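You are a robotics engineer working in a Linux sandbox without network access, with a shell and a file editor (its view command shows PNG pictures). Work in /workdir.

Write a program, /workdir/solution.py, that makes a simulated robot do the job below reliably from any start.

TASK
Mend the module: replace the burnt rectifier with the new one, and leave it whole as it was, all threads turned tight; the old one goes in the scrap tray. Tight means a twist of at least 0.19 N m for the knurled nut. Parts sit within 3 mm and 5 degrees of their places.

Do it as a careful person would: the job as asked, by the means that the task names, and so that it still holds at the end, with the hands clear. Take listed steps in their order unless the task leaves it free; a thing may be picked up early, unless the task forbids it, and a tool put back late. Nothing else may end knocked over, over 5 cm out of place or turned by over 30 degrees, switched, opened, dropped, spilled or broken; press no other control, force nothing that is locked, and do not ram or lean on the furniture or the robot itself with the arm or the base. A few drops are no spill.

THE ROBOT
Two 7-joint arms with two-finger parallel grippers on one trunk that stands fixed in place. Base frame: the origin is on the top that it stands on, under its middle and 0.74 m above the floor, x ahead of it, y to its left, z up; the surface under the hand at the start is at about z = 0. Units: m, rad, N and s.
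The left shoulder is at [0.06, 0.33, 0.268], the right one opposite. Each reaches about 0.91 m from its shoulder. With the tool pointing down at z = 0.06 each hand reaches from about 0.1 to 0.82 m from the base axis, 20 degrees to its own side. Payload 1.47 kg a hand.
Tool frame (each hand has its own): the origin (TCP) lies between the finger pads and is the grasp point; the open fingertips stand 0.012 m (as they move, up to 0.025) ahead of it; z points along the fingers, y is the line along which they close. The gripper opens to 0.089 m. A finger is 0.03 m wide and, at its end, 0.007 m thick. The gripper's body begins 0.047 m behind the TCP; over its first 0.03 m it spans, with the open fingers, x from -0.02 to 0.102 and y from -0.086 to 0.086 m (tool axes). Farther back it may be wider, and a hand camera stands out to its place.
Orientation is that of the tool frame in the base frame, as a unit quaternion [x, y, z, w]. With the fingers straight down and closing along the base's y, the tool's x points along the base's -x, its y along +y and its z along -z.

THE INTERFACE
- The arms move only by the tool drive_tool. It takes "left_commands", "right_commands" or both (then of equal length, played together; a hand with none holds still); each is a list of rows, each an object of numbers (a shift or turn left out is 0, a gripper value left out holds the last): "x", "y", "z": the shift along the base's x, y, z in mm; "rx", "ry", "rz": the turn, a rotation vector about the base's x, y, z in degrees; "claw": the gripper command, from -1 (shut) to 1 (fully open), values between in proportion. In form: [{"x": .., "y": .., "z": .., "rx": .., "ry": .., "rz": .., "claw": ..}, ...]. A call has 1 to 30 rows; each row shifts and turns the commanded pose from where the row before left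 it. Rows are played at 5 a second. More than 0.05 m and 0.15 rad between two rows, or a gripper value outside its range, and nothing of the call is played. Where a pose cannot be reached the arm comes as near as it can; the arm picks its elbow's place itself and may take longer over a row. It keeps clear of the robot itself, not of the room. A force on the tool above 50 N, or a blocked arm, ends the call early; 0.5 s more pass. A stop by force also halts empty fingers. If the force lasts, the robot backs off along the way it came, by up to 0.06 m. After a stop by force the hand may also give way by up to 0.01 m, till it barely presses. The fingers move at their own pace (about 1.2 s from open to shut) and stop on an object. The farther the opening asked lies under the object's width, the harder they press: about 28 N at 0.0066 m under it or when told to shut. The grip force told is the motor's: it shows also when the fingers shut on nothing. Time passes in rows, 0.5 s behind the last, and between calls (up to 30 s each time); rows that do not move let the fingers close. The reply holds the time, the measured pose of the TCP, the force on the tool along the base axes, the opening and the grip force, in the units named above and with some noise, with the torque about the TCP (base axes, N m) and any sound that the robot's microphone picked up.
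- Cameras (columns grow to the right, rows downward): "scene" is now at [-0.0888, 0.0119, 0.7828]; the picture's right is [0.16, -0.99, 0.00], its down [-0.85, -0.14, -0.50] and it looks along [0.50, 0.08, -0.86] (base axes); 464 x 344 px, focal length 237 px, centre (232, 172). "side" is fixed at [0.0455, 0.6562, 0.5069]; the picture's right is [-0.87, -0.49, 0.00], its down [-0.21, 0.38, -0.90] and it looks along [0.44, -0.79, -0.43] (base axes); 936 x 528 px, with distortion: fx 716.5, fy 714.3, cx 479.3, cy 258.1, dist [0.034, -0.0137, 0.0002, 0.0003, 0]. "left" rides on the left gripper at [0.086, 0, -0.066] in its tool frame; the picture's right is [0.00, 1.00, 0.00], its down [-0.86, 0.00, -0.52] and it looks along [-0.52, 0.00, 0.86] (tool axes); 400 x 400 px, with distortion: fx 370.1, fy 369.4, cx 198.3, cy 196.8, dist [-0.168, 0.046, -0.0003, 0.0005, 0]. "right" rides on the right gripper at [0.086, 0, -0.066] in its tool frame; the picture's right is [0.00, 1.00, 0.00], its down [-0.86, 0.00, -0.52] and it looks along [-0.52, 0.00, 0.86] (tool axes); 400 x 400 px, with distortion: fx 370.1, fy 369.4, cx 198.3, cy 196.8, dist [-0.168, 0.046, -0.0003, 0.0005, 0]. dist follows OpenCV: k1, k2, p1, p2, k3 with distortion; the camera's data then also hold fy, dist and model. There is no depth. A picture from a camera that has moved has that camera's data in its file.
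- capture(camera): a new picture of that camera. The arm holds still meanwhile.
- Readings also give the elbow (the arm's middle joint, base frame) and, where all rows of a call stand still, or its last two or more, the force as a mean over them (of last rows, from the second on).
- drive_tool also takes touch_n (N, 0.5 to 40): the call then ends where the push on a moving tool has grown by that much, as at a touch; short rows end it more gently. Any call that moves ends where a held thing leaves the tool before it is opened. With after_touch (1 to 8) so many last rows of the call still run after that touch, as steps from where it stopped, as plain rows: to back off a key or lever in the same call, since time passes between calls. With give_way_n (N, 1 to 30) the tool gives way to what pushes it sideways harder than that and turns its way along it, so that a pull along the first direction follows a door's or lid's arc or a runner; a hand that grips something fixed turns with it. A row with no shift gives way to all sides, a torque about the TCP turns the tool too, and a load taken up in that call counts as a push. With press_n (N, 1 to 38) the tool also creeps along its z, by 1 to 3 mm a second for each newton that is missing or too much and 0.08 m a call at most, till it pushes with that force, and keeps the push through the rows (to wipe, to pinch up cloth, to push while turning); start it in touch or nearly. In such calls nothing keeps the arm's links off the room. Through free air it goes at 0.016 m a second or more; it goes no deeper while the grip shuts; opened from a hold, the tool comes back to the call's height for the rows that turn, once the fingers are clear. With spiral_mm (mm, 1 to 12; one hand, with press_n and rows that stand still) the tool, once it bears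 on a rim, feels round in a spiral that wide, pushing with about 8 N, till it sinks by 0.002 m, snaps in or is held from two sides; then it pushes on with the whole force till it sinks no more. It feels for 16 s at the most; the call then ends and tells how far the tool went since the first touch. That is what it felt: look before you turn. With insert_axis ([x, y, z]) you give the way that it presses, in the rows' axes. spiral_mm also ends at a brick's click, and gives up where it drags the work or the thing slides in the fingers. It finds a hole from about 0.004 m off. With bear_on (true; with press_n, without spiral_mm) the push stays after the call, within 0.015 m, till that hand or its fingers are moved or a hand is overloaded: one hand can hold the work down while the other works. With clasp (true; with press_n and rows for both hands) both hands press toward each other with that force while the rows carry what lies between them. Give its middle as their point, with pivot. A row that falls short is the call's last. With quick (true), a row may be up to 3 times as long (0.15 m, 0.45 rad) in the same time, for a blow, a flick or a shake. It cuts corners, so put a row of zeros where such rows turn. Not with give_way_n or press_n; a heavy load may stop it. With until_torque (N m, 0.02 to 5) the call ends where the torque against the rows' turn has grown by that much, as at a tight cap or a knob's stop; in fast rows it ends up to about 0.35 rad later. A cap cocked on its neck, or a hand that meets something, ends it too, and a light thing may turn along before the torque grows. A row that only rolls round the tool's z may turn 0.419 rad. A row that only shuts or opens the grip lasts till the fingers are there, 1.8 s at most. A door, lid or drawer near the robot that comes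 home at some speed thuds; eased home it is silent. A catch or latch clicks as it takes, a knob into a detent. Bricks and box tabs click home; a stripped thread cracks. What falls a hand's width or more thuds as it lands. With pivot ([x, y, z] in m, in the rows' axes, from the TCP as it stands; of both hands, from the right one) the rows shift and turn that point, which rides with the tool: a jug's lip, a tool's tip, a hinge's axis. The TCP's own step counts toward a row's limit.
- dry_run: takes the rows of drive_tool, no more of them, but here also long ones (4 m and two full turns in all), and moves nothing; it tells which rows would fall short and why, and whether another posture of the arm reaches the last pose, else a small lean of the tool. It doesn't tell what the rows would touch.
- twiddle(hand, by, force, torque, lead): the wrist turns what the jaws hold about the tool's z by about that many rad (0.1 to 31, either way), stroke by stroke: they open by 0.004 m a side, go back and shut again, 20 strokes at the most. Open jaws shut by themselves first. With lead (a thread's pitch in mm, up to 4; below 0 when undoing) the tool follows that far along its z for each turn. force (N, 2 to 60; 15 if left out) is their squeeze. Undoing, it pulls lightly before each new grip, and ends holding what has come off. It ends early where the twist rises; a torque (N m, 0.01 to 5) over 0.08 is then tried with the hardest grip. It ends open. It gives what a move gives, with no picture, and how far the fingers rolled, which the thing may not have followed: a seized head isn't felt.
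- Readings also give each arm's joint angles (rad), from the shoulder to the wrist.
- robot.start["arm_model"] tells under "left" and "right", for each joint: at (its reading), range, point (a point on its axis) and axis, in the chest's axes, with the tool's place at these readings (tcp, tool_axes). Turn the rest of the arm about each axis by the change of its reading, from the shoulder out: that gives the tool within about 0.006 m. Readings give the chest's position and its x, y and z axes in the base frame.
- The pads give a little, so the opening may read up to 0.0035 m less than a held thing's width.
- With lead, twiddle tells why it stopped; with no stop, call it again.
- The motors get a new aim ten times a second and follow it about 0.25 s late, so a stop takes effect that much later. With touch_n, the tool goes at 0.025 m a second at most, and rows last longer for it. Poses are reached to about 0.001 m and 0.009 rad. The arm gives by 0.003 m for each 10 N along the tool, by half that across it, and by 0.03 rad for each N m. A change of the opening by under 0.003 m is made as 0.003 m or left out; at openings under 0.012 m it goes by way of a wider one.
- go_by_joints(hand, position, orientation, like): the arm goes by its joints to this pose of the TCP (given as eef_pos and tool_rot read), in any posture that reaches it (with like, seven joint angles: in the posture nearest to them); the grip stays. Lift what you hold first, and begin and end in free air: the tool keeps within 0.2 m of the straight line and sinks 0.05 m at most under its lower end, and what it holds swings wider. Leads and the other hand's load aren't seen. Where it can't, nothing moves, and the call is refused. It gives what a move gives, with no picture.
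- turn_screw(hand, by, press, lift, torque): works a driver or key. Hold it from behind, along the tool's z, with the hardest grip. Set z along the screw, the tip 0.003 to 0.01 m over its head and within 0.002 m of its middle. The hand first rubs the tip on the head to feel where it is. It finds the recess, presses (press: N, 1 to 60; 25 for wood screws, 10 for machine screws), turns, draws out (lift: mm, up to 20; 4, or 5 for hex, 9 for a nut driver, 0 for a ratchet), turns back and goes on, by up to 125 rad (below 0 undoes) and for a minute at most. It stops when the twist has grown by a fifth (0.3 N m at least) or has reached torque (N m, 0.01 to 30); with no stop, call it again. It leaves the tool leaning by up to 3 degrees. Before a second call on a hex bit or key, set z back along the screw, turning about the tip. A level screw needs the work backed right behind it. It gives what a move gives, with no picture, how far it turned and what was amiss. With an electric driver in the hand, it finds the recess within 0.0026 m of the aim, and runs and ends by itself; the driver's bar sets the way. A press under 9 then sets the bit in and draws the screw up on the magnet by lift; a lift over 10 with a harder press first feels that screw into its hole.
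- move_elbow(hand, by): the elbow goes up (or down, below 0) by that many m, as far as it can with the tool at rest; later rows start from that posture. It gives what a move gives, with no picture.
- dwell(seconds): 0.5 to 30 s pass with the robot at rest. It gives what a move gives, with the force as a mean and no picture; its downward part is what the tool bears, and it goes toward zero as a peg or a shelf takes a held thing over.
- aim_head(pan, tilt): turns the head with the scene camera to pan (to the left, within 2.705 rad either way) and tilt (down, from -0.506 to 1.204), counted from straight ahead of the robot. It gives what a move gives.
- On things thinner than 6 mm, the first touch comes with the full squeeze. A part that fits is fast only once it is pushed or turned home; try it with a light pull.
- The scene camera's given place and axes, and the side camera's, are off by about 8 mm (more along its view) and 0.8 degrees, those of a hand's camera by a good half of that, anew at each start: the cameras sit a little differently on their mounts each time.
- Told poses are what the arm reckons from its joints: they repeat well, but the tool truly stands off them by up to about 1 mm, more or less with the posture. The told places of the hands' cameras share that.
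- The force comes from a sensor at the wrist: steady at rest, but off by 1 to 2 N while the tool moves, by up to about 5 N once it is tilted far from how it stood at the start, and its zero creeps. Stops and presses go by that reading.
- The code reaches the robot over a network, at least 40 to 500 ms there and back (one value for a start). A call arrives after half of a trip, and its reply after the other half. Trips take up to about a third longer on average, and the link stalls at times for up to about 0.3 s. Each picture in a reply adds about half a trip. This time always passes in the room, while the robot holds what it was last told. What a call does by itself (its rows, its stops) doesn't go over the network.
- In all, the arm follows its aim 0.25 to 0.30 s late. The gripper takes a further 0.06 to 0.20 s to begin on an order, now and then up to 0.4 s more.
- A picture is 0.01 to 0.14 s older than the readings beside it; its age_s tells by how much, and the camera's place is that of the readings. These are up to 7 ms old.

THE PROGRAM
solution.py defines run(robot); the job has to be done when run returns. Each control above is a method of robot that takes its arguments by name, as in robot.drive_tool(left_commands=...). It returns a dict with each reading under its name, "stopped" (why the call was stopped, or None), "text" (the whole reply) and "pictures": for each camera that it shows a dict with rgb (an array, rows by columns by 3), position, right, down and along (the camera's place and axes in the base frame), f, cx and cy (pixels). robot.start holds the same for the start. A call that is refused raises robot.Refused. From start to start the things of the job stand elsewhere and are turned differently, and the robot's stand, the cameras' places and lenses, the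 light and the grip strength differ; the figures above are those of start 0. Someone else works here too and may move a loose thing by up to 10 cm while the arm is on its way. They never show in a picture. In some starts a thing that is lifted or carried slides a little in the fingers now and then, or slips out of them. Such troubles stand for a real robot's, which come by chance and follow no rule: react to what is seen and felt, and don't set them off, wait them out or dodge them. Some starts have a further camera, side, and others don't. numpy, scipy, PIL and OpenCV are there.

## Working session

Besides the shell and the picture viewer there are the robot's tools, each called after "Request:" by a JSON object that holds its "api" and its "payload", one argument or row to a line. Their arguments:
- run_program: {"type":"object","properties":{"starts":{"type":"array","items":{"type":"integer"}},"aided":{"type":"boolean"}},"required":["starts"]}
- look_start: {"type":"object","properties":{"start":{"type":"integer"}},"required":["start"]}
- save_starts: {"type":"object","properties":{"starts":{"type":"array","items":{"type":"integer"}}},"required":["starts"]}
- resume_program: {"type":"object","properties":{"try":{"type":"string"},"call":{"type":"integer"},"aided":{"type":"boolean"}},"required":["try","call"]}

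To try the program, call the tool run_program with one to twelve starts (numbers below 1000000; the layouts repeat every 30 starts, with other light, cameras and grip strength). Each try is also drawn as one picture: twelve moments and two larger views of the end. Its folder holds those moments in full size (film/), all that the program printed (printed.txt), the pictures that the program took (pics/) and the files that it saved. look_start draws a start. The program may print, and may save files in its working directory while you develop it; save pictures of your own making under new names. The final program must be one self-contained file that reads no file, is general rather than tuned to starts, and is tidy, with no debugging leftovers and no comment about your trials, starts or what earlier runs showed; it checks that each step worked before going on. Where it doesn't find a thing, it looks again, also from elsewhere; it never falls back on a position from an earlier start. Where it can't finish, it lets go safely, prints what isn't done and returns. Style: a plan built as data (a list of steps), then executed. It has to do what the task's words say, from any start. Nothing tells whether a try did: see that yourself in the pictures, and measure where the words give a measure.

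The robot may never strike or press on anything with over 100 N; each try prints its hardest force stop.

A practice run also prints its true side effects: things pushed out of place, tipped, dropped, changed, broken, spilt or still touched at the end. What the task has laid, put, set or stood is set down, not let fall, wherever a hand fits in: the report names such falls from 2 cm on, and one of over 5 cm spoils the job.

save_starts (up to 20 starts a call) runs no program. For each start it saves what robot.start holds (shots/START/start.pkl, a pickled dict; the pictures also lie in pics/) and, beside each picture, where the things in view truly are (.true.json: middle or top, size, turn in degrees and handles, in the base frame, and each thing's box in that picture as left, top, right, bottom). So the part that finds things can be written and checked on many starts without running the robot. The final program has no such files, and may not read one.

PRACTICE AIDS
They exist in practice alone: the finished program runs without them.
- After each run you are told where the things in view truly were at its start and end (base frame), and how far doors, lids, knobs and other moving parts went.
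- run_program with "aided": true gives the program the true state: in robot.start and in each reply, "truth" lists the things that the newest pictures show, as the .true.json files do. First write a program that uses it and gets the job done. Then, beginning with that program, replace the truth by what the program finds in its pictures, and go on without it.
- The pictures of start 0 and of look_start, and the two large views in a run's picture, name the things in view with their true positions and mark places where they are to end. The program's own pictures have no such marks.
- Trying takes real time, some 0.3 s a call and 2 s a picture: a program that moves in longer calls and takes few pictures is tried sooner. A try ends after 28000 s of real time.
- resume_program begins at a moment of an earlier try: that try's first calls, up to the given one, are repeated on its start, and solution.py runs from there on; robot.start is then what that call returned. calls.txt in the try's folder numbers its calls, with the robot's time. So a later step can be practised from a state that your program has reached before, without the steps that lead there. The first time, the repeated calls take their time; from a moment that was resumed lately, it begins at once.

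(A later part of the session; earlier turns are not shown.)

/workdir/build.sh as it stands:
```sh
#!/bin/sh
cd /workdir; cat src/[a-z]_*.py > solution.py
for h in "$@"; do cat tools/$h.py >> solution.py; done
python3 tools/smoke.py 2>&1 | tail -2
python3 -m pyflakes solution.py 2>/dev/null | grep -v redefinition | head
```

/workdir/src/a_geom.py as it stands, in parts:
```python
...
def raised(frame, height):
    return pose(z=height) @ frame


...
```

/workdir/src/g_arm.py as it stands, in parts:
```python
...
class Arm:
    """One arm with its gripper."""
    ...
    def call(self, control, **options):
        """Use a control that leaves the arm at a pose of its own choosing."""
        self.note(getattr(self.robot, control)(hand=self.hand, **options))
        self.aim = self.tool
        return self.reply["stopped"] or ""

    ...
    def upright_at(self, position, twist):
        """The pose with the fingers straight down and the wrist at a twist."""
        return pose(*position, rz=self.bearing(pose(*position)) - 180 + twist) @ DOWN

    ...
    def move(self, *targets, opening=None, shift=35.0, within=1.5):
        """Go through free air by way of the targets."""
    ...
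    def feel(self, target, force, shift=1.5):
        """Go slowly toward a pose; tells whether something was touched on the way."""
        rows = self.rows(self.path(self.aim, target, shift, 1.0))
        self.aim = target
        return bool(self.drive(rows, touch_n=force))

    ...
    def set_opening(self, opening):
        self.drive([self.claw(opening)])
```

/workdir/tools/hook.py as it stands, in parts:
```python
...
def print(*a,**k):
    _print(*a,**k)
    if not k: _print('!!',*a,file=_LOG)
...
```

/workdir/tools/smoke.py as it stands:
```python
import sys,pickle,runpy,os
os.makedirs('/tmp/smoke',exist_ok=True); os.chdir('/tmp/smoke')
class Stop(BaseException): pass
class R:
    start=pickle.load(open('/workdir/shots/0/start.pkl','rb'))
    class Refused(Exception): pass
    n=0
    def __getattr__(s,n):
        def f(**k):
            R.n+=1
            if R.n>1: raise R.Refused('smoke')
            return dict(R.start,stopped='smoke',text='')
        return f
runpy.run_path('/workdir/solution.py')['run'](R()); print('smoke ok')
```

View /workdir/runs/034_start1420/film.png

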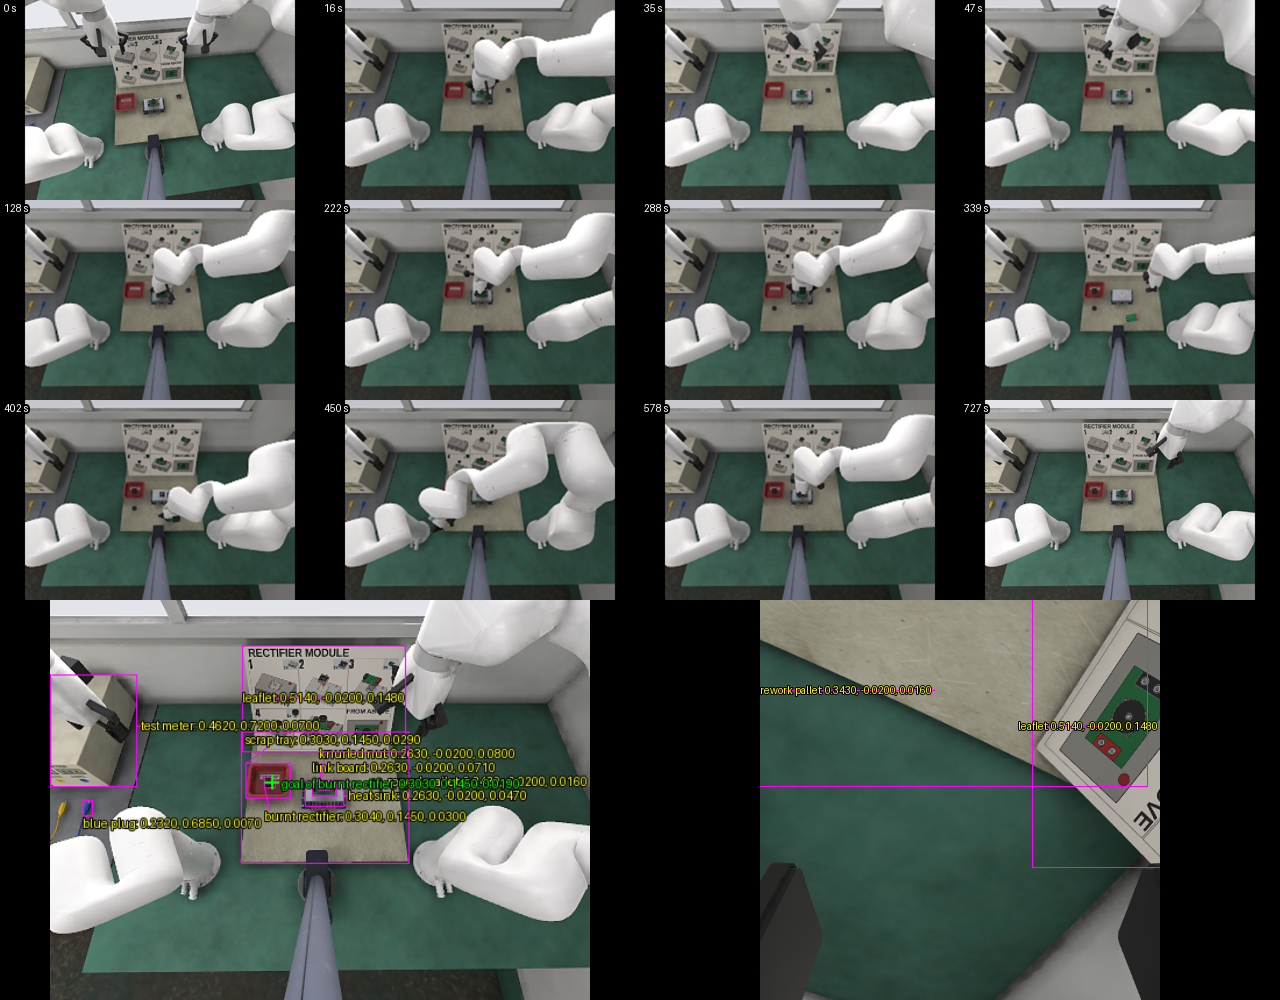

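```bash
cd /workdir && cat tools/x_torque.py; tail -3 runs/034_start1420/calls.txt; ls runs/034_start1296/pics | tr '\n' ' '; echo; ls runs/034_start1265/pics | tr '\n' ' '; echo; sed -n 135,200p runs/034_start1296/calls.txt | tr '\n' ';'
```

```text
def run(robot):
    arm = Arm(robot, "right")
    nut = np.array([412.4, -20.8, 109.0])
    tool = arm.upright_at(nut, 0)
    arm.move(raised(arm.tool, 30), raised(tool, 80), opening=40)
    arm.move(raised(tool, 30))
    def state():
        return [(x["name"][:4], x["yaw"]) for x in robot.capture(camera="right").get("truth", []) if x["name"] in ("knurled nut", "link board", "heat sink")]
    def spell(**k):
        arm.move(raised(tool, 25))
        arm.feel(tool, 5, shift=3)
        arm.call("twiddle", **k)
        r = arm.reply
        print(k.get("torque"), r.get("fingers rolled"), (r["stopped"] or "")[:70], "HEARD" + r["text"].split("heard")[1][:40] if "heard" in r["text"] else "", state())
        arm.set_opening(40)
        arm.move(raised(arm.tool, 25))
    print("as found", state())
    spell(by=-2.0, force=30, lead=-0.8)
    for T in (0.03, 0.05, 0.075, 0.1, 0.13, 0.16, 0.19, 0.22, 0.25, 0.3, 0.35, 0.4, 0.45, 0.5):
        spell(by=3, force=20, lead=0.8, torque=T)
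    spell(by=6, force=20, lead=0.8, torque=1.0)
265 723.5 s capture
266 723.8 s capture
267 727.2 s drive_tool
000_left.json 000_left.png 000_right.json 000_right.png 000_scene.json 000_scene.png 000_side.json 000_side.png 003_scene.json 003_scene.png 007_right.json 007_right.png 010_right.json 010_right.png 014_right.json 014_right.png 017_right.json 017_right.png 021_right.json 021_right.png 024_right.json 024_right.png 028_right.json 028_right.png 038_right.json 038_right.png 043_right.json 043_right.png 049_right.json 049_right.png 052_right.json 052_right.png 056_right.json 056_right.png 061_right.json 061_right.png 072_right.json 072_right.png 084_right.json 084_right.png 094_right.json 094_right.png 102_right.json 102_right.png 106_right.json 106_right.png 116_right.json 116_right.png 123_right.json 123_right.png 127_right.json 127_right.png 134_right.json 134_right.png 135_right.json 135_right.png 144_right.json 144_right.png 150_right.json 150_right.png 156_right.json 156_right.png 167_right.json 167_right.png 171_right.json 171_right.png 180_right.json 180_right.png 183_right.json 183_right.png 186_right.json 186_right.png 193_right.json 193_right.png 202_right.json 202_right.png 210_right.json 210_right.png 214_right.json 214_right.png 220_right.json 220_right.png 229_right.json 229_right.png 233_right.json 233_right.png 239_right.json 239_right.png 248_right.json 248_right.png 250_right.json 250_right.png 259_right.json 259_right.png 268_right.json 268_right.png 278_right.json 278_right.png 284_right.json 284_right.png 287_right.json 287_right.png 288_right.json 288_right.png 291_right.json 291_right.png 292_right.json 292_right.png 295_right.json 295_right.png 296_right.json 296_right.png 
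000_left.json 000_left.png 000_right.json 000_right.png 000_scene.json 000_scene.png 000_side.json 000_side.png 003_scene.json 003_scene.png 007_right.json 007_right.png 010_right.json 010_right.png 014_right.json 014_right.png 017_right.json 017_right.png 021_right.json 021_right.png 026_right.json 026_right.png 029_right.json 029_right.png 033_right.json 033_right.png 039_right.json 039_right.png 042_right.json 042_right.png 046_right.json 046_right.png 048_right.json 048_right.png 058_right.json 058_right.png 068_right.json 068_right.png 077_right.json 077_right.png 085_right.json 085_right.png 091_right.json 091_right.png 099_right.json 099_right.png 107_right.json 107_right.png 111_right.json 111_right.png 118_right.json 118_right.png 119_right.json 119_right.png 126_right.json 126_right.png 130_right.json 130_right.png 141_right.json 141_right.png 142_right.json 142_right.png 145_right.json 145_right.png 146_right.json 146_right.png 150_right.json 150_right.png 151_right.json 151_right.png 154_right.json 154_right.png 157_right.json 157_right.png 160_right.json 160_right.png 164_right.json 164_right.png 174_right.json 174_right.png 182_right.json 182_right.png 186_right.json 186_right.png 192_right.json 192_right.png 202_right.json 202_right.png 206_right.json 206_right.png 213_right.json 213_right.png 221_right.json 221_right.png 223_right.json 223_right.png 232_right.json 232_right.png 243_right.json 243_right.png 253_right.json 253_right.png 260_right.json 260_right.png 263_right.json 263_right.png 264_right.json 264_right.png 268_right.json 268_right.png 269_right.json 269_right.png 272_right.json 272_right.png 273_right.json 273_right.png 
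135 357.4 s drive_tool;136 360.0 s drive_tool;137 362.2 s drive_tool;138 362.3 s capture;139 363.9 s drive_tool;140 365.0 s drive_tool;141 366.0 s drive_tool;142 367.0 s drive_tool;143 368.7 s drive_tool;144 374.2 s drive_tool;145 375.0 s drive_tool;146 376.1 s drive_tool;147 378.1 s drive_tool;148 378.1 s capture;149 378.6 s dry_run;150 378.7 s dry_run;151 381.4 s drive_tool;152 381.4 s capture;153 383.0 s drive_tool;154 385.9 s drive_tool;155 387.9 s drive_tool;156 390.3 s drive_tool;157 392.4 s drive_tool;158 392.4 s dry_run;159 394.7 s drive_tool;160 394.8 s capture;161 395.2 s dry_run;162 397.3 s drive_tool;163 397.4 s capture;164 397.6 s dry_run;165 401.0 s drive_tool;166 401.1 s capture;167 403.8 s drive_tool;168 405.1 s go_by_joints;169 405.5 s dry_run;170 405.6 s dry_run;171 408.7 s drive_tool;172 408.8 s capture;173 410.4 s drive_tool;174 411.4 s drive_tool;175 412.4 s drive_tool;176 413.4 s drive_tool;177 416.3 s drive_tool;178 417.7 s drive_tool;179 420.6 s drive_tool;180 424.6 s drive_tool;181 424.7 s capture;182 425.1 s dry_run;183 426.4 s drive_tool;184 428.4 s drive_tool;185 430.5 s drive_tool;186 431.7 s drive_tool;187 433.8 s drive_tool;188 433.8 s capture;189 434.2 s dry_run;190 434.3 s dry_run;191 436.1 s drive_tool;192 436.2 s capture;193 437.7 s drive_tool;194 440.6 s drive_tool;195 442.5 s drive_tool;196 445.5 s drive_tool;197 447.7 s drive_tool;198 447.8 s capture;199 449.4 s drive_tool;200 450.4 s drive_tool;
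```

View /workdir/runs/034_start1296/film.png

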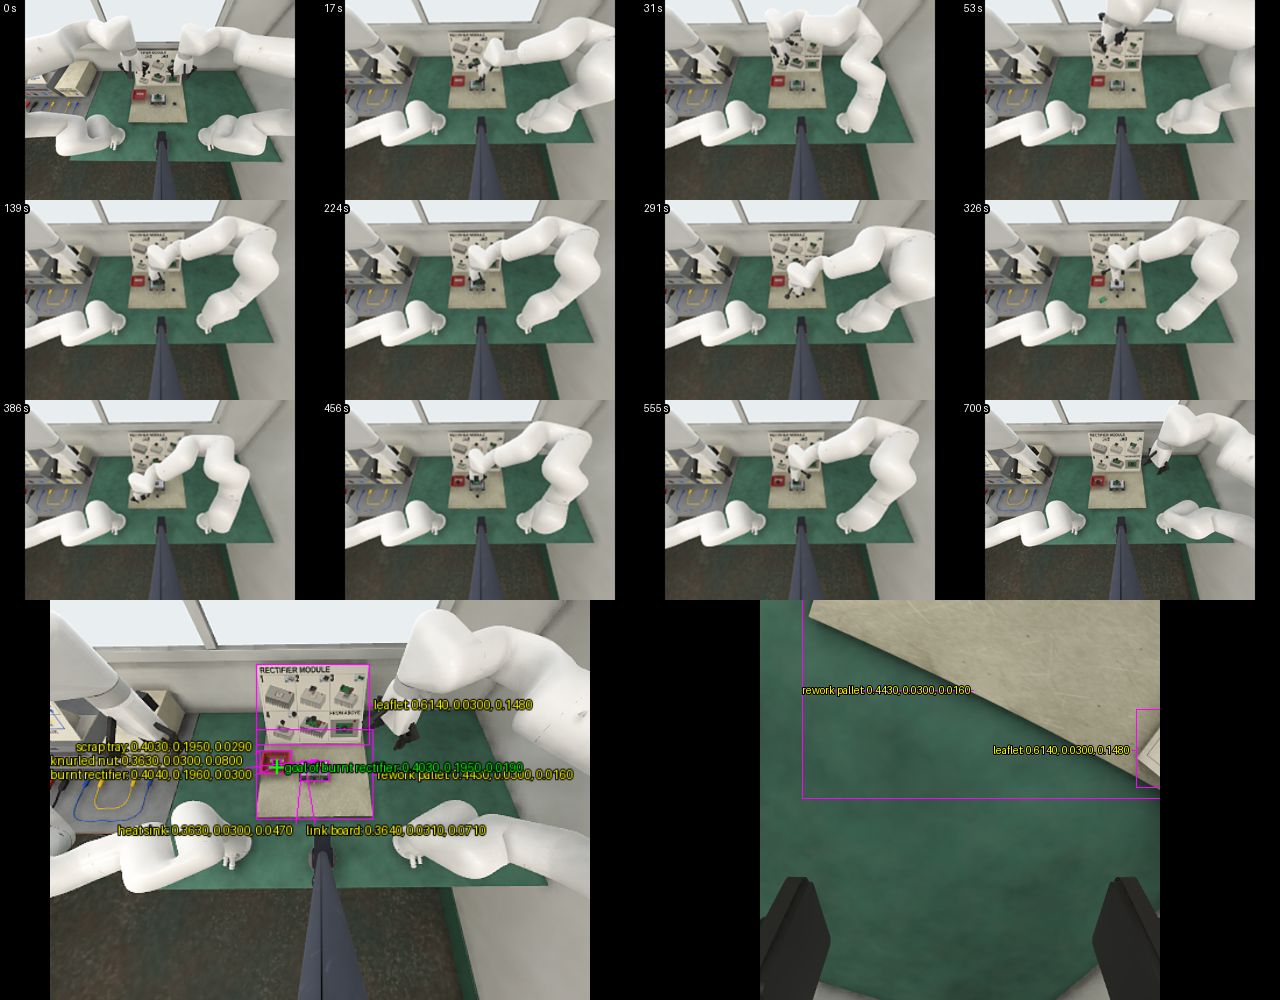

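```bash
cd /workdir && python3 - <<'E'
from PIL import Image, ImageDraw
def sheet(d,ns,out):
    im=Image.new('RGB',(1600,400*((len(ns)+3)//4)))
    for i,n in enumerate(ns):
        p=Image.open(f'runs/{d}/pics/{n:03d}_right.png').convert('RGB'); ImageDraw.Draw(p).text((5,5),f'{d[-4:]} {n}',fill=(255,255,0)); im.paste(p,(400*(i%4),400*(i//4)))
    im.save(out)
sheet('034_start1296',[167,171,180,183,186,193,202,210],'view/a.png')
sheet('034_start1265',[130,141,142,145,146,150,154,160],'view/b.png')
E
cat > tools/x_probe.py <<'E'


def run(robot):
    arm = Arm(robot, "right")
    def state():
        return {x["name"]: x for x in robot.capture(camera="right").get("truth", []) if "centre" in x}
    tool = arm.upright_at(np.array([263.0, -20.0, 109.0]), 0)
    arm.move(raised(arm.tool, 30), raised(tool, 80), opening=40)
    arm.move(raised(tool, 30))
    def show(tag):
        s = state(); print(tag, [(n, s[n]["yaw"]) for n in ("knurled nut", "link board", "heat sink") if n in s])
    def spell(**k):
        arm.move(raised(tool, 25))
        arm.feel(tool, 5, shift=3)
        arm.call("twiddle", **k)
        r = arm.reply
        arm.set_opening(40)
        arm.move(raised(arm.tool, 25))
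        show(f'{k["torque"]} rolled {r.get("fingers rolled")} {(r["stopped"] or "")[:60]}')
    show("as found")
    for T in (0.19, 0.25, 0.3):
        spell(by=3, force=20, lead=0.8, torque=T)
E
./build.sh x_probe | tail -1
```

```text
<run_path>.Trouble: the arm stopped: smoke
```

Request:
{"api": "resume_program", "payload": {
  "try": "runs/034_start1420",
  "call": 267,
  "aided": true
}}

```text
start 1420: the program ran to its end; ended at 788 s after 21 calls; force stops 0; side effects: none; picture: runs/035_start1420/film.png
truly, at the start (base frame, m): new rectifier middle [0.308, -0.182, 0.026], turned 99.0 degrees; link board middle [0.263, -0.02, 0.071], turned -90.0 degrees; knurled nut middle [0.263, -0.02, 0.08], turned -90.0 degrees; burnt rectifier middle [0.263, -0.02, 0.063], turned -90.0 degrees; scrap tray top [0.303, 0.145, 0.019], turned -90.0 degrees; leaflet middle [0.514, -0.02, 0.148], turned -90.0 degrees; scrap tray middle [0.303, 0.145, 0.029], turned -90.0 degrees; heat sink middle [0.263, -0.02, 0.047], turned -90.0 degrees; rework pallet middle [0.343, -0.02, 0.016], turned -90.0 degrees
truly, at the end (base frame, m): new rectifier middle [0.263, -0.02, 0.063], turned -90.0 degrees; link board middle [0.263, -0.02, 0.071], turned -90.0 degrees; knurled nut middle [0.263, -0.02, 0.08], turned 66.0 degrees; burnt rectifier middle [0.304, 0.145, 0.03], turned -80.0 degrees; scrap tray top [0.303, 0.145, 0.019], turned -90.0 degrees; heat sink middle [0.263, -0.02, 0.047], turned -90.0 degrees; rework pallet middle [0.343, -0.02, 0.016], turned -90.0 degrees; scrap tray middle [0.303, 0.145, 0.029], turned -90.0 degrees; leaflet middle [0.514, -0.02, 0.148], turned -90.0 degrees; blue plug middle [0.232, 0.685, 0.007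], turned -90.0 degrees; test meter middle [0.462, 0.72, 0.07], turned -90.0 degrees
as found [('knurled nut', 70.0), ('link board', -90.0), ('heat sink', -90.0)]
0.19 rolled 0.192 the twist at the wrist rose to the torque asked for [('knurled nut', 69.0), ('link board', -89.0), ('heat sink', -89.0)]
0.25 rolled 0.209 the twist at the wrist rose to the torque asked for [('knurled nut', 67.0), ('link board', -89.0), ('heat sink', -89.0)]
0.3 rolled 0.192 the twist at the wrist rose to the torque asked for [('knurled nut', 66.0), ('link board', -90.0), ('heat sink', -90.0)]
```

View /workdir/view/a.png

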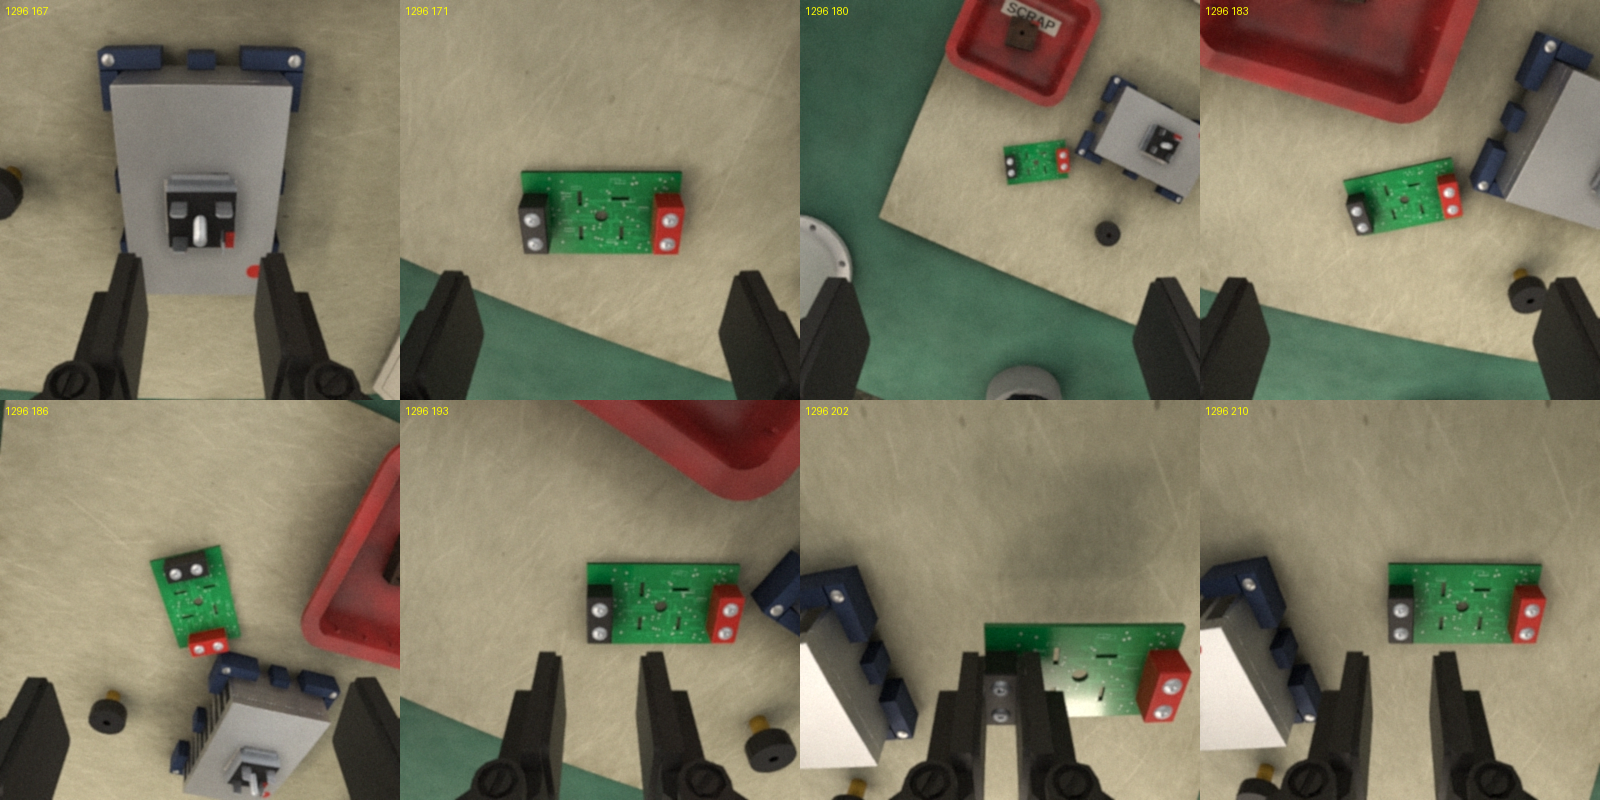

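View /workdir/view/b.png

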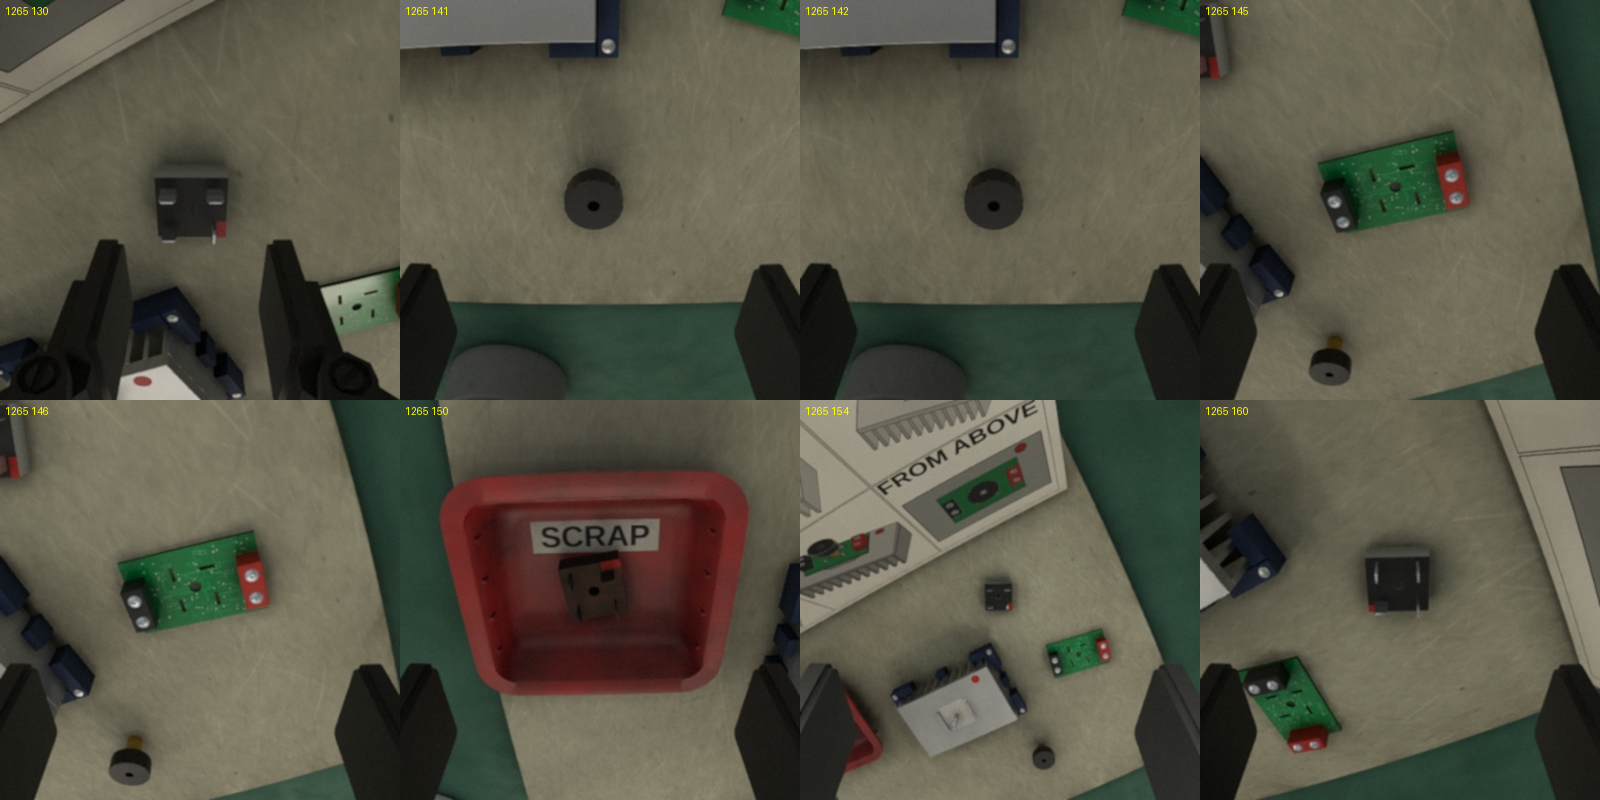

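```bash
cd /workdir && ./build.sh | tail -1 && rm -f log.txt && md5sum solution.py backup/solution_clean_1.py
```

```text
smoke ok
056bc2155926c546305b04ec51a4fcf1  solution.py
056bc2155926c546305b04ec51a4fcf1  backup/solution_clean_1.py
```

Request:
{"api": "run_program", "payload": {
  "starts": [2113,2144,2175,2206,2237,2268,2299,2330,2361,2392]
}}

```text
start 2113: the program ran to its end; ended at 687 s after 244 calls; force stops 0; side effects: none; picture: runs/036_start2113/film.png
truly, at the start (base frame, m): new rectifier middle [0.313, -0.016, 0.026], turned 9.0 degrees; link board middle [0.413, 0.03, 0.071], turned -90.0 degrees; knurled nut middle [0.413, 0.03, 0.08], turned -90.0 degrees; burnt rectifier middle [0.413, 0.03, 0.063], turned -90.0 degrees; scrap tray top [0.453, 0.195, 0.019], turned -90.0 degrees; heat sink middle [0.413, 0.03, 0.047], turned -90.0 degrees; scrap tray middle [0.453, 0.195, 0.029], turned -90.0 degrees; rework pallet middle [0.493, 0.03, 0.016], turned -90.0 degrees; leaflet middle [0.664, 0.03, 0.148], turned -90.0 degrees
truly, at the end (base frame, m): new rectifier middle [0.413, 0.031, 0.063], turned -90.0 degrees; link board middle [0.413, 0.031, 0.071], turned -89.0 degrees; knurled nut middle [0.413, 0.03, 0.08], turned -80.0 degrees; burnt rectifier middle [0.454, 0.197, 0.03], turned -80.0 degrees; scrap tray top [0.453, 0.195, 0.019], turned -90.0 degrees; heat sink middle [0.413, 0.03, 0.047], turned -90.0 degrees; rework pallet middle [0.493, 0.03, 0.016], turned -90.0 degrees; scrap tray middle [0.453, 0.195, 0.029], turned -90.0 degrees
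Trying to fit the link board: the fingers did not close on the link board as they should.
The module is mended.

start 2144: the program ran to its end; ended at 697 s after 229 calls; force stops 0; side effects: none; picture: runs/036_start2144/film.png
truly, at the start (base frame, m): new rectifier middle [0.436, -0.096, 0.026], turned 41.0 degrees; link board middle [0.363, -0.02, 0.071], turned -90.0 degrees; knurled nut middle [0.363, -0.02, 0.08], turned -90.0 degrees; burnt rectifier middle [0.363, -0.02, 0.063], turned -90.0 degrees; scrap tray top [0.403, 0.145, 0.019], turned -90.0 degrees; scrap tray middle [0.403, 0.145, 0.029], turned -90.0 degrees; leaflet middle [0.614, -0.02, 0.148], turned -90.0 degrees; heat sink middle [0.363, -0.02, 0.047], turned -90.0 degrees; rework pallet middle [0.443, -0.02, 0.016], turned -90.0 degrees
truly, at the end (base frame, m): new rectifier middle [0.363, -0.02, 0.063], turned -90.0 degrees; link board middle [0.363, -0.02, 0.071], turned -90.0 degrees; knurled nut middle [0.363, -0.02, 0.08], turned -105.0 degrees; burnt rectifier middle [0.403, 0.148, 0.03], turned -79.0 degrees; scrap tray top [0.403, 0.145, 0.019], turned -90.0 degrees; heat sink middle [0.363, -0.02, 0.047], turned -89.0 degrees; rework pallet middle [0.443, -0.02, 0.016], turned -90.0 degrees; leaflet middle [0.614, -0.02, 0.148], turned -90.0 degrees; blue plug middle [0.332, 0.685, 0.007], turned -90.0 degrees; scrap tray middle [0.403, 0.145, 0.029], turned -90.0 degrees
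The module is mended.

start 2175: the program ran to its end; ended at 668 s after 228 calls; force stops 0; side effects: none; picture: runs/036_start2175/film.png
truly, at the start (base frame, m): new rectifier middle [0.416, -0.316, 0.019], turned -135.0 degrees; link board middle [0.363, -0.07, 0.071], turned -90.0 degrees; knurled nut middle [0.363, -0.07, 0.08], turned -90.0 degrees; burnt rectifier middle [0.363, -0.07, 0.063], turned -90.0 degrees; scrap tray top [0.403, 0.095, 0.019], turned -90.0 degrees; scrap tray middle [0.403, 0.095, 0.029], turned -90.0 degrees; leaflet middle [0.614, -0.07, 0.148], turned -90.0 degrees; heat sink middle [0.363, -0.07, 0.047], turned -90.0 degrees; rework pallet middle [0.443, -0.07, 0.016], turned -90.0 degrees
truly, at the end (base frame, m): new rectifier middle [0.363, -0.069, 0.063], turned -89.0 degrees; link board middle [0.364, -0.069, 0.071], turned -89.0 degrees; knurled nut middle [0.363, -0.07, 0.08], turned -98.0 degrees; burnt rectifier middle [0.404, 0.096, 0.03], turned -80.0 degrees; scrap tray top [0.403, 0.095, 0.019], turned -90.0 degrees; heat sink middle [0.363, -0.07, 0.047], turned -89.0 degrees; rework pallet middle [0.443, -0.07, 0.016], turned -90.0 degrees; leaflet middle [0.614, -0.07, 0.148], turned -90.0 degrees; blue plug middle [0.332, 0.635, 0.007], turned -90.0 degrees; scrap tray middle [0.403, 0.095, 0.029], turned -90.0 degrees; yellow plug middle [0.332, 0.705, 0.007], turned -90.0 degrees
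The module is mended.

start 2206: the program ran to its end; ended at 837 s after 285 calls; force stops 0; side effects: none; picture: runs/036_start2206/film.png
truly, at the start (base frame, m): new rectifier middle [0.225, -0.134, 0.026], turned -64.0 degrees; link board middle [0.263, 0.03, 0.071], turned -90.0 degrees; knurled nut middle [0.263, 0.03, 0.08], turned -90.0 degrees; burnt rectifier middle [0.263, 0.03, 0.063], turned -90.0 degrees; scrap tray top [0.303, 0.195, 0.019], turned -90.0 degrees; leaflet middle [0.514, 0.03, 0.148], turned -90.0 degrees; scrap tray middle [0.303, 0.195, 0.029], turned -90.0 degrees; heat sink middle [0.263, 0.03, 0.047], turned -90.0 degrees; rework pallet middle [0.343, 0.03, 0.016], turned -90.0 degrees
truly, at the end (base frame, m): new rectifier middle [0.263, 0.03, 0.063], turned -90.0 degrees; link board middle [0.263, 0.03, 0.071], turned -90.0 degrees; knurled nut middle [0.263, 0.03, 0.08], turned 130.0 degrees; burnt rectifier middle [0.302, 0.197, 0.03], turned -80.0 degrees; scrap tray top [0.303, 0.195, 0.019], turned -90.0 degrees; heat sink middle [0.263, 0.03, 0.047], turned -91.0 degrees; leaflet middle [0.514, 0.03, 0.148], turned -90.0 degrees; rework pallet middle [0.343, 0.03, 0.016], turned -90.0 degrees; scrap tray middle [0.303, 0.195, 0.029], turned -90.0 degrees; blue plug middle [0.232, 0.735, 0.007], turned -90.0 degrees
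Trying to set the nut on the stud: the fingers did not close on the knurled nut as they should.
The module is mended.

start 2237: the program ran to its end; ended at 740 s after 231 calls; force stops 0; side effects: none; picture: runs/036_start2237/film.png
truly, at the start (base frame, m): new rectifier middle [0.2, -0.017, 0.026], turned 91.0 degrees; link board middle [0.263, 0.03, 0.071], turned -90.0 degrees; knurled nut middle [0.263, 0.03, 0.08], turned -90.0 degrees; scrap tray top [0.303, 0.195, 0.019], turned -90.0 degrees; leaflet middle [0.514, 0.03, 0.148], turned -90.0 degrees; scrap tray middle [0.303, 0.195, 0.029], turned -90.0 degrees; heat sink middle [0.263, 0.03, 0.047], turned -90.0 degrees; rework pallet middle [0.343, 0.03, 0.016], turned -90.0 degrees
truly, at the end (base frame, m): new rectifier middle [0.263, 0.03, 0.063], turned -90.0 degrees; link board middle [0.263, 0.03, 0.071], turned -90.0 degrees; knurled nut middle [0.263, 0.03, 0.08], turned -105.0 degrees; burnt rectifier middle [0.303, 0.195, 0.03], turned -80.0 degrees; scrap tray top [0.303, 0.195, 0.019], turned -90.0 degrees; heat sink middle [0.263, 0.03, 0.047], turned -89.0 degrees; leaflet middle [0.514, 0.03, 0.148], turned -90.0 degrees; rework pallet middle [0.343, 0.03, 0.016], turned -90.0 degrees; scrap tray middle [0.303, 0.195, 0.029], turned -90.0 degrees; blue plug middle [0.232, 0.735, 0.007], turned -90.0 degrees
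The module is mended.

start 2268: the program ran to its end; ended at 705 s after 242 calls; force stops 0; side effects: none; picture: runs/036_start2268/film.png
truly, at the start (base frame, m): new rectifier middle [0.27, -0.249, 0.026], turned 60.0 degrees; link board middle [0.263, -0.02, 0.071], turned -90.0 degrees; knurled nut middle [0.263, -0.02, 0.08], turned -90.0 degrees; burnt rectifier middle [0.263, -0.02, 0.063], turned -90.0 degrees; scrap tray top [0.303, 0.145, 0.019], turned -90.0 degrees; leaflet middle [0.514, -0.02, 0.148], turned -90.0 degrees; rework pallet middle [0.343, -0.02, 0.016], turned -90.0 degrees; heat sink middle [0.263, -0.02, 0.047], turned -90.0 degrees; scrap tray middle [0.303, 0.145, 0.029], turned -90.0 degrees
truly, at the end (base frame, m): new rectifier middle [0.263, -0.02, 0.063], turned -90.0 degrees; link board middle [0.263, -0.02, 0.071], turned -90.0 degrees; knurled nut middle [0.263, -0.02, 0.08], turned -74.0 degrees; burnt rectifier middle [0.303, 0.148, 0.03], turned -80.0 degrees; scrap tray top [0.303, 0.145, 0.019], turned -90.0 degrees; heat sink middle [0.263, -0.02, 0.047], turned -90.0 degrees; leaflet middle [0.514, -0.02, 0.148], turned -90.0 degrees; rework pallet middle [0.343, -0.02, 0.016], turned -90.0 degrees; blue plug middle [0.232, 0.685, 0.007], turned -90.0 degrees; scrap tray middle [0.303, 0.145, 0.029], turned -90.0 degrees; test meter middle [0.462, 0.72, 0.07], turned -90.0 degrees
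Trying to set the nut aside: the arm stopped: stopped in row 7 (right hand): the held thing left the tool; the commanded pose is now the measured one.
The knurled nut slipped out of the fingers.
The module is mended.

start 2299: the program ran to its end; ended at 657 s after 226 calls; force stops 0; side effects: none; picture: runs/036_start2299/film.png
truly, at the start (base frame, m): new rectifier middle [0.494, -0.054, 0.026], turned 9.0 degrees; link board middle [0.413, -0.02, 0.071], turned -90.0 degrees; knurled nut middle [0.413, -0.02, 0.08], turned -90.0 degrees; burnt rectifier middle [0.413, -0.02, 0.063], turned -90.0 degrees; scrap tray top [0.453, 0.145, 0.019], turned -90.0 degrees; heat sink middle [0.413, -0.02, 0.047], turned -90.0 degrees; rework pallet middle [0.493, -0.02, 0.016], turned -90.0 degrees; leaflet middle [0.664, -0.02, 0.148], turned -90.0 degrees; scrap tray middle [0.453, 0.145, 0.029], turned -90.0 degrees
truly, at the end (base frame, m): new rectifier middle [0.413, -0.02, 0.063], turned -89.0 degrees; link board middle [0.413, -0.019, 0.071], turned -88.0 degrees; knurled nut middle [0.413, -0.02, 0.08], turned -82.0 degrees; burnt rectifier middle [0.452, 0.148, 0.03], turned -80.0 degrees; scrap tray top [0.453, 0.145, 0.019], turned -90.0 degrees; heat sink middle [0.413, -0.02, 0.047], turned -89.0 degrees; rework pallet middle [0.493, -0.02, 0.016], turned -90.0 degrees; blue plug middle [0.382, 0.685, 0.007], turned -90.0 degrees; leaflet middle [0.664, -0.02, 0.148], turned -90.0 degrees
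The module is mended.

start 2330: the program ran to its end; ended at 716 s after 236 calls; force stops 0; side effects: none; picture: runs/036_start2330/film.png
truly, at the start (base frame, m): new rectifier middle [0.254, -0.278, 0.011], turned -38.0 degrees; link board middle [0.263, -0.02, 0.071], turned -90.0 degrees; knurled nut middle [0.263, -0.02, 0.08], turned -90.0 degrees; burnt rectifier middle [0.263, -0.02, 0.063], turned -90.0 degrees; scrap tray top [0.303, 0.145, 0.019], turned -90.0 degrees; leaflet middle [0.514, -0.02, 0.148], turned -90.0 degrees; scrap tray middle [0.303, 0.145, 0.029], turned -90.0 degrees; heat sink middle [0.263, -0.02, 0.047], turned -90.0 degrees; rework pallet middle [0.343, -0.02, 0.016], turned -90.0 degrees
truly, at the end (base frame, m): new rectifier middle [0.263, -0.02, 0.063], turned -90.0 degrees; link board middle [0.263, -0.019, 0.071], turned -90.0 degrees; knurled nut middle [0.263, -0.02, 0.08], turned -122.0 degrees; burnt rectifier middle [0.303, 0.148, 0.03], turned -80.0 degrees; scrap tray top [0.303, 0.145, 0.019], turned -90.0 degrees; heat sink middle [0.263, -0.02, 0.047], turned -90.0 degrees; leaflet middle [0.514, -0.02, 0.148], turned -90.0 degrees; rework pallet middle [0.343, -0.02, 0.016], turned -90.0 degrees; blue plug middle [0.232, 0.685, 0.007], turned -90.0 degrees; scrap tray middle [0.303, 0.145, 0.029], turned -90.0 degrees; test meter middle [0.462, 0.72, 0.07], turned -90.0 degrees
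The module is mended.

start 2361: the program ran to its end; ended at 684 s after 229 calls; force stops 0; side effects: none; picture: runs/036_start2361/film.png
truly, at the start (base frame, m): new rectifier middle [0.437, -0.134, 0.026], turned -179.0 degrees; link board middle [0.363, -0.07, 0.071], turned -90.0 degrees; knurled nut middle [0.363, -0.07, 0.08], turned -90.0 degrees; burnt rectifier middle [0.363, -0.07, 0.063], turned -90.0 degrees; scrap tray top [0.403, 0.095, 0.019], turned -90.0 degrees; scrap tray middle [0.403, 0.095, 0.029], turned -90.0 degrees; heat sink middle [0.363, -0.07, 0.047], turned -90.0 degrees; leaflet middle [0.614, -0.07, 0.148], turned -90.0 degrees; rework pallet middle [0.443, -0.07, 0.016], turned -90.0 degrees
truly, at the end (base frame, m): new rectifier middle [0.362, -0.07, 0.063], turned -90.0 degrees; link board middle [0.363, -0.07, 0.071], turned -90.0 degrees; knurled nut middle [0.363, -0.07, 0.08], turned -102.0 degrees; burnt rectifier middle [0.402, 0.097, 0.03], turned -81.0 degrees; scrap tray top [0.403, 0.095, 0.019], turned -90.0 degrees; heat sink middle [0.363, -0.07, 0.047], turned -89.0 degrees; rework pallet middle [0.443, -0.07, 0.016], turned -90.0 degrees; leaflet middle [0.614, -0.07, 0.148], turned -90.0 degrees; scrap tray middle [0.403, 0.095, 0.029], turned -90.0 degrees; yellow plug middle [0.332, 0.705, 0.007], turned -90.0 degrees
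The module is mended.

start 2392: the program ran to its end; ended at 661 s after 224 calls; force stops 0; side effects: none; picture: runs/036_start2392/film.png
truly, at the start (base frame, m): new rectifier middle [0.366, -0.134, 0.026], turned -131.0 degrees; link board middle [0.413, -0.02, 0.071], turned -90.0 degrees; knurled nut middle [0.413, -0.02, 0.08], turned -90.0 degrees; burnt rectifier middle [0.413, -0.02, 0.063], turned -90.0 degrees; scrap tray top [0.453, 0.145, 0.019], turned -90.0 degrees; heat sink middle [0.413, -0.02, 0.047], turned -90.0 degrees; scrap tray middle [0.453, 0.145, 0.029], turned -90.0 degrees; rework pallet middle [0.493, -0.02, 0.016], turned -90.0 degrees; leaflet middle [0.664, -0.02, 0.148], turned -90.0 degrees
truly, at the end (base frame, m): new rectifier middle [0.413, -0.02, 0.063], turned -89.0 degrees; link board middle [0.413, -0.02, 0.071], turned -89.0 degrees; knurled nut middle [0.413, -0.02, 0.08], turned -100.0 degrees; burnt rectifier middle [0.454, 0.146, 0.03], turned -80.0 degrees; scrap tray top [0.453, 0.145, 0.019], turned -90.0 degrees; heat sink middle [0.413, -0.02, 0.047], turned -89.0 degrees; rework pallet middle [0.493, -0.02, 0.016], turned -90.0 degrees; blue plug middle [0.382, 0.685, 0.007], turned -90.0 degrees; leaflet middle [0.664, -0.02, 0.148], turned -90.0 degrees
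The module is mended.
```

```bash
cd /workdir && for d in 036_start2113 036_start2206; do ls runs/$d/pics | grep right.png | cut -c1-3 | tr '\n' ' '; echo; done; python3 - <<'E'
from PIL import Image, ImageDraw
import glob
def sheet(d,lo,hi,out):
    fs=[f for f in sorted(glob.glob(f'runs/{d}/pics/*_right.png')) if lo<=int(f.split('/')[-1][:3])<=hi][:18]
    im=Image.new('RGB',(1560,260*((len(fs)+5)//6)))
    for i,f in enumerate(fs):
        p=Image.open(f).convert('RGB').resize((260,260)); ImageDraw.Draw(p).text((5,5),d[-4:]+' '+f.split('/')[-1][:3],fill=(255,255,0)); im.paste(p,(260*(i%6),260*(i//6)))
    im.save(out)
sheet('036_start2113',135,215,'view/a.png')
sheet('036_start2206',160,275,'view/b.png')
E
```

```text
000 007 010 014 017 021 027 030 043 049 053 057 061 073 085 095 105 109 116 123 128 134 135 143 148 156 166 171 180 184 187 191 199 204 208 215 225 227 235 244 253 259 262 263 266 267 270 271 
000 007 010 014 017 021 025 029 032 039 044 048 052 063 075 084 092 096 104 112 116 123 124 131 138 144 153 157 164 172 176 185 188 191 196 203 211 214 217 223 231 238 242 250 258 260 271 282 290 298 305 308 309 312 313 316 317 
```

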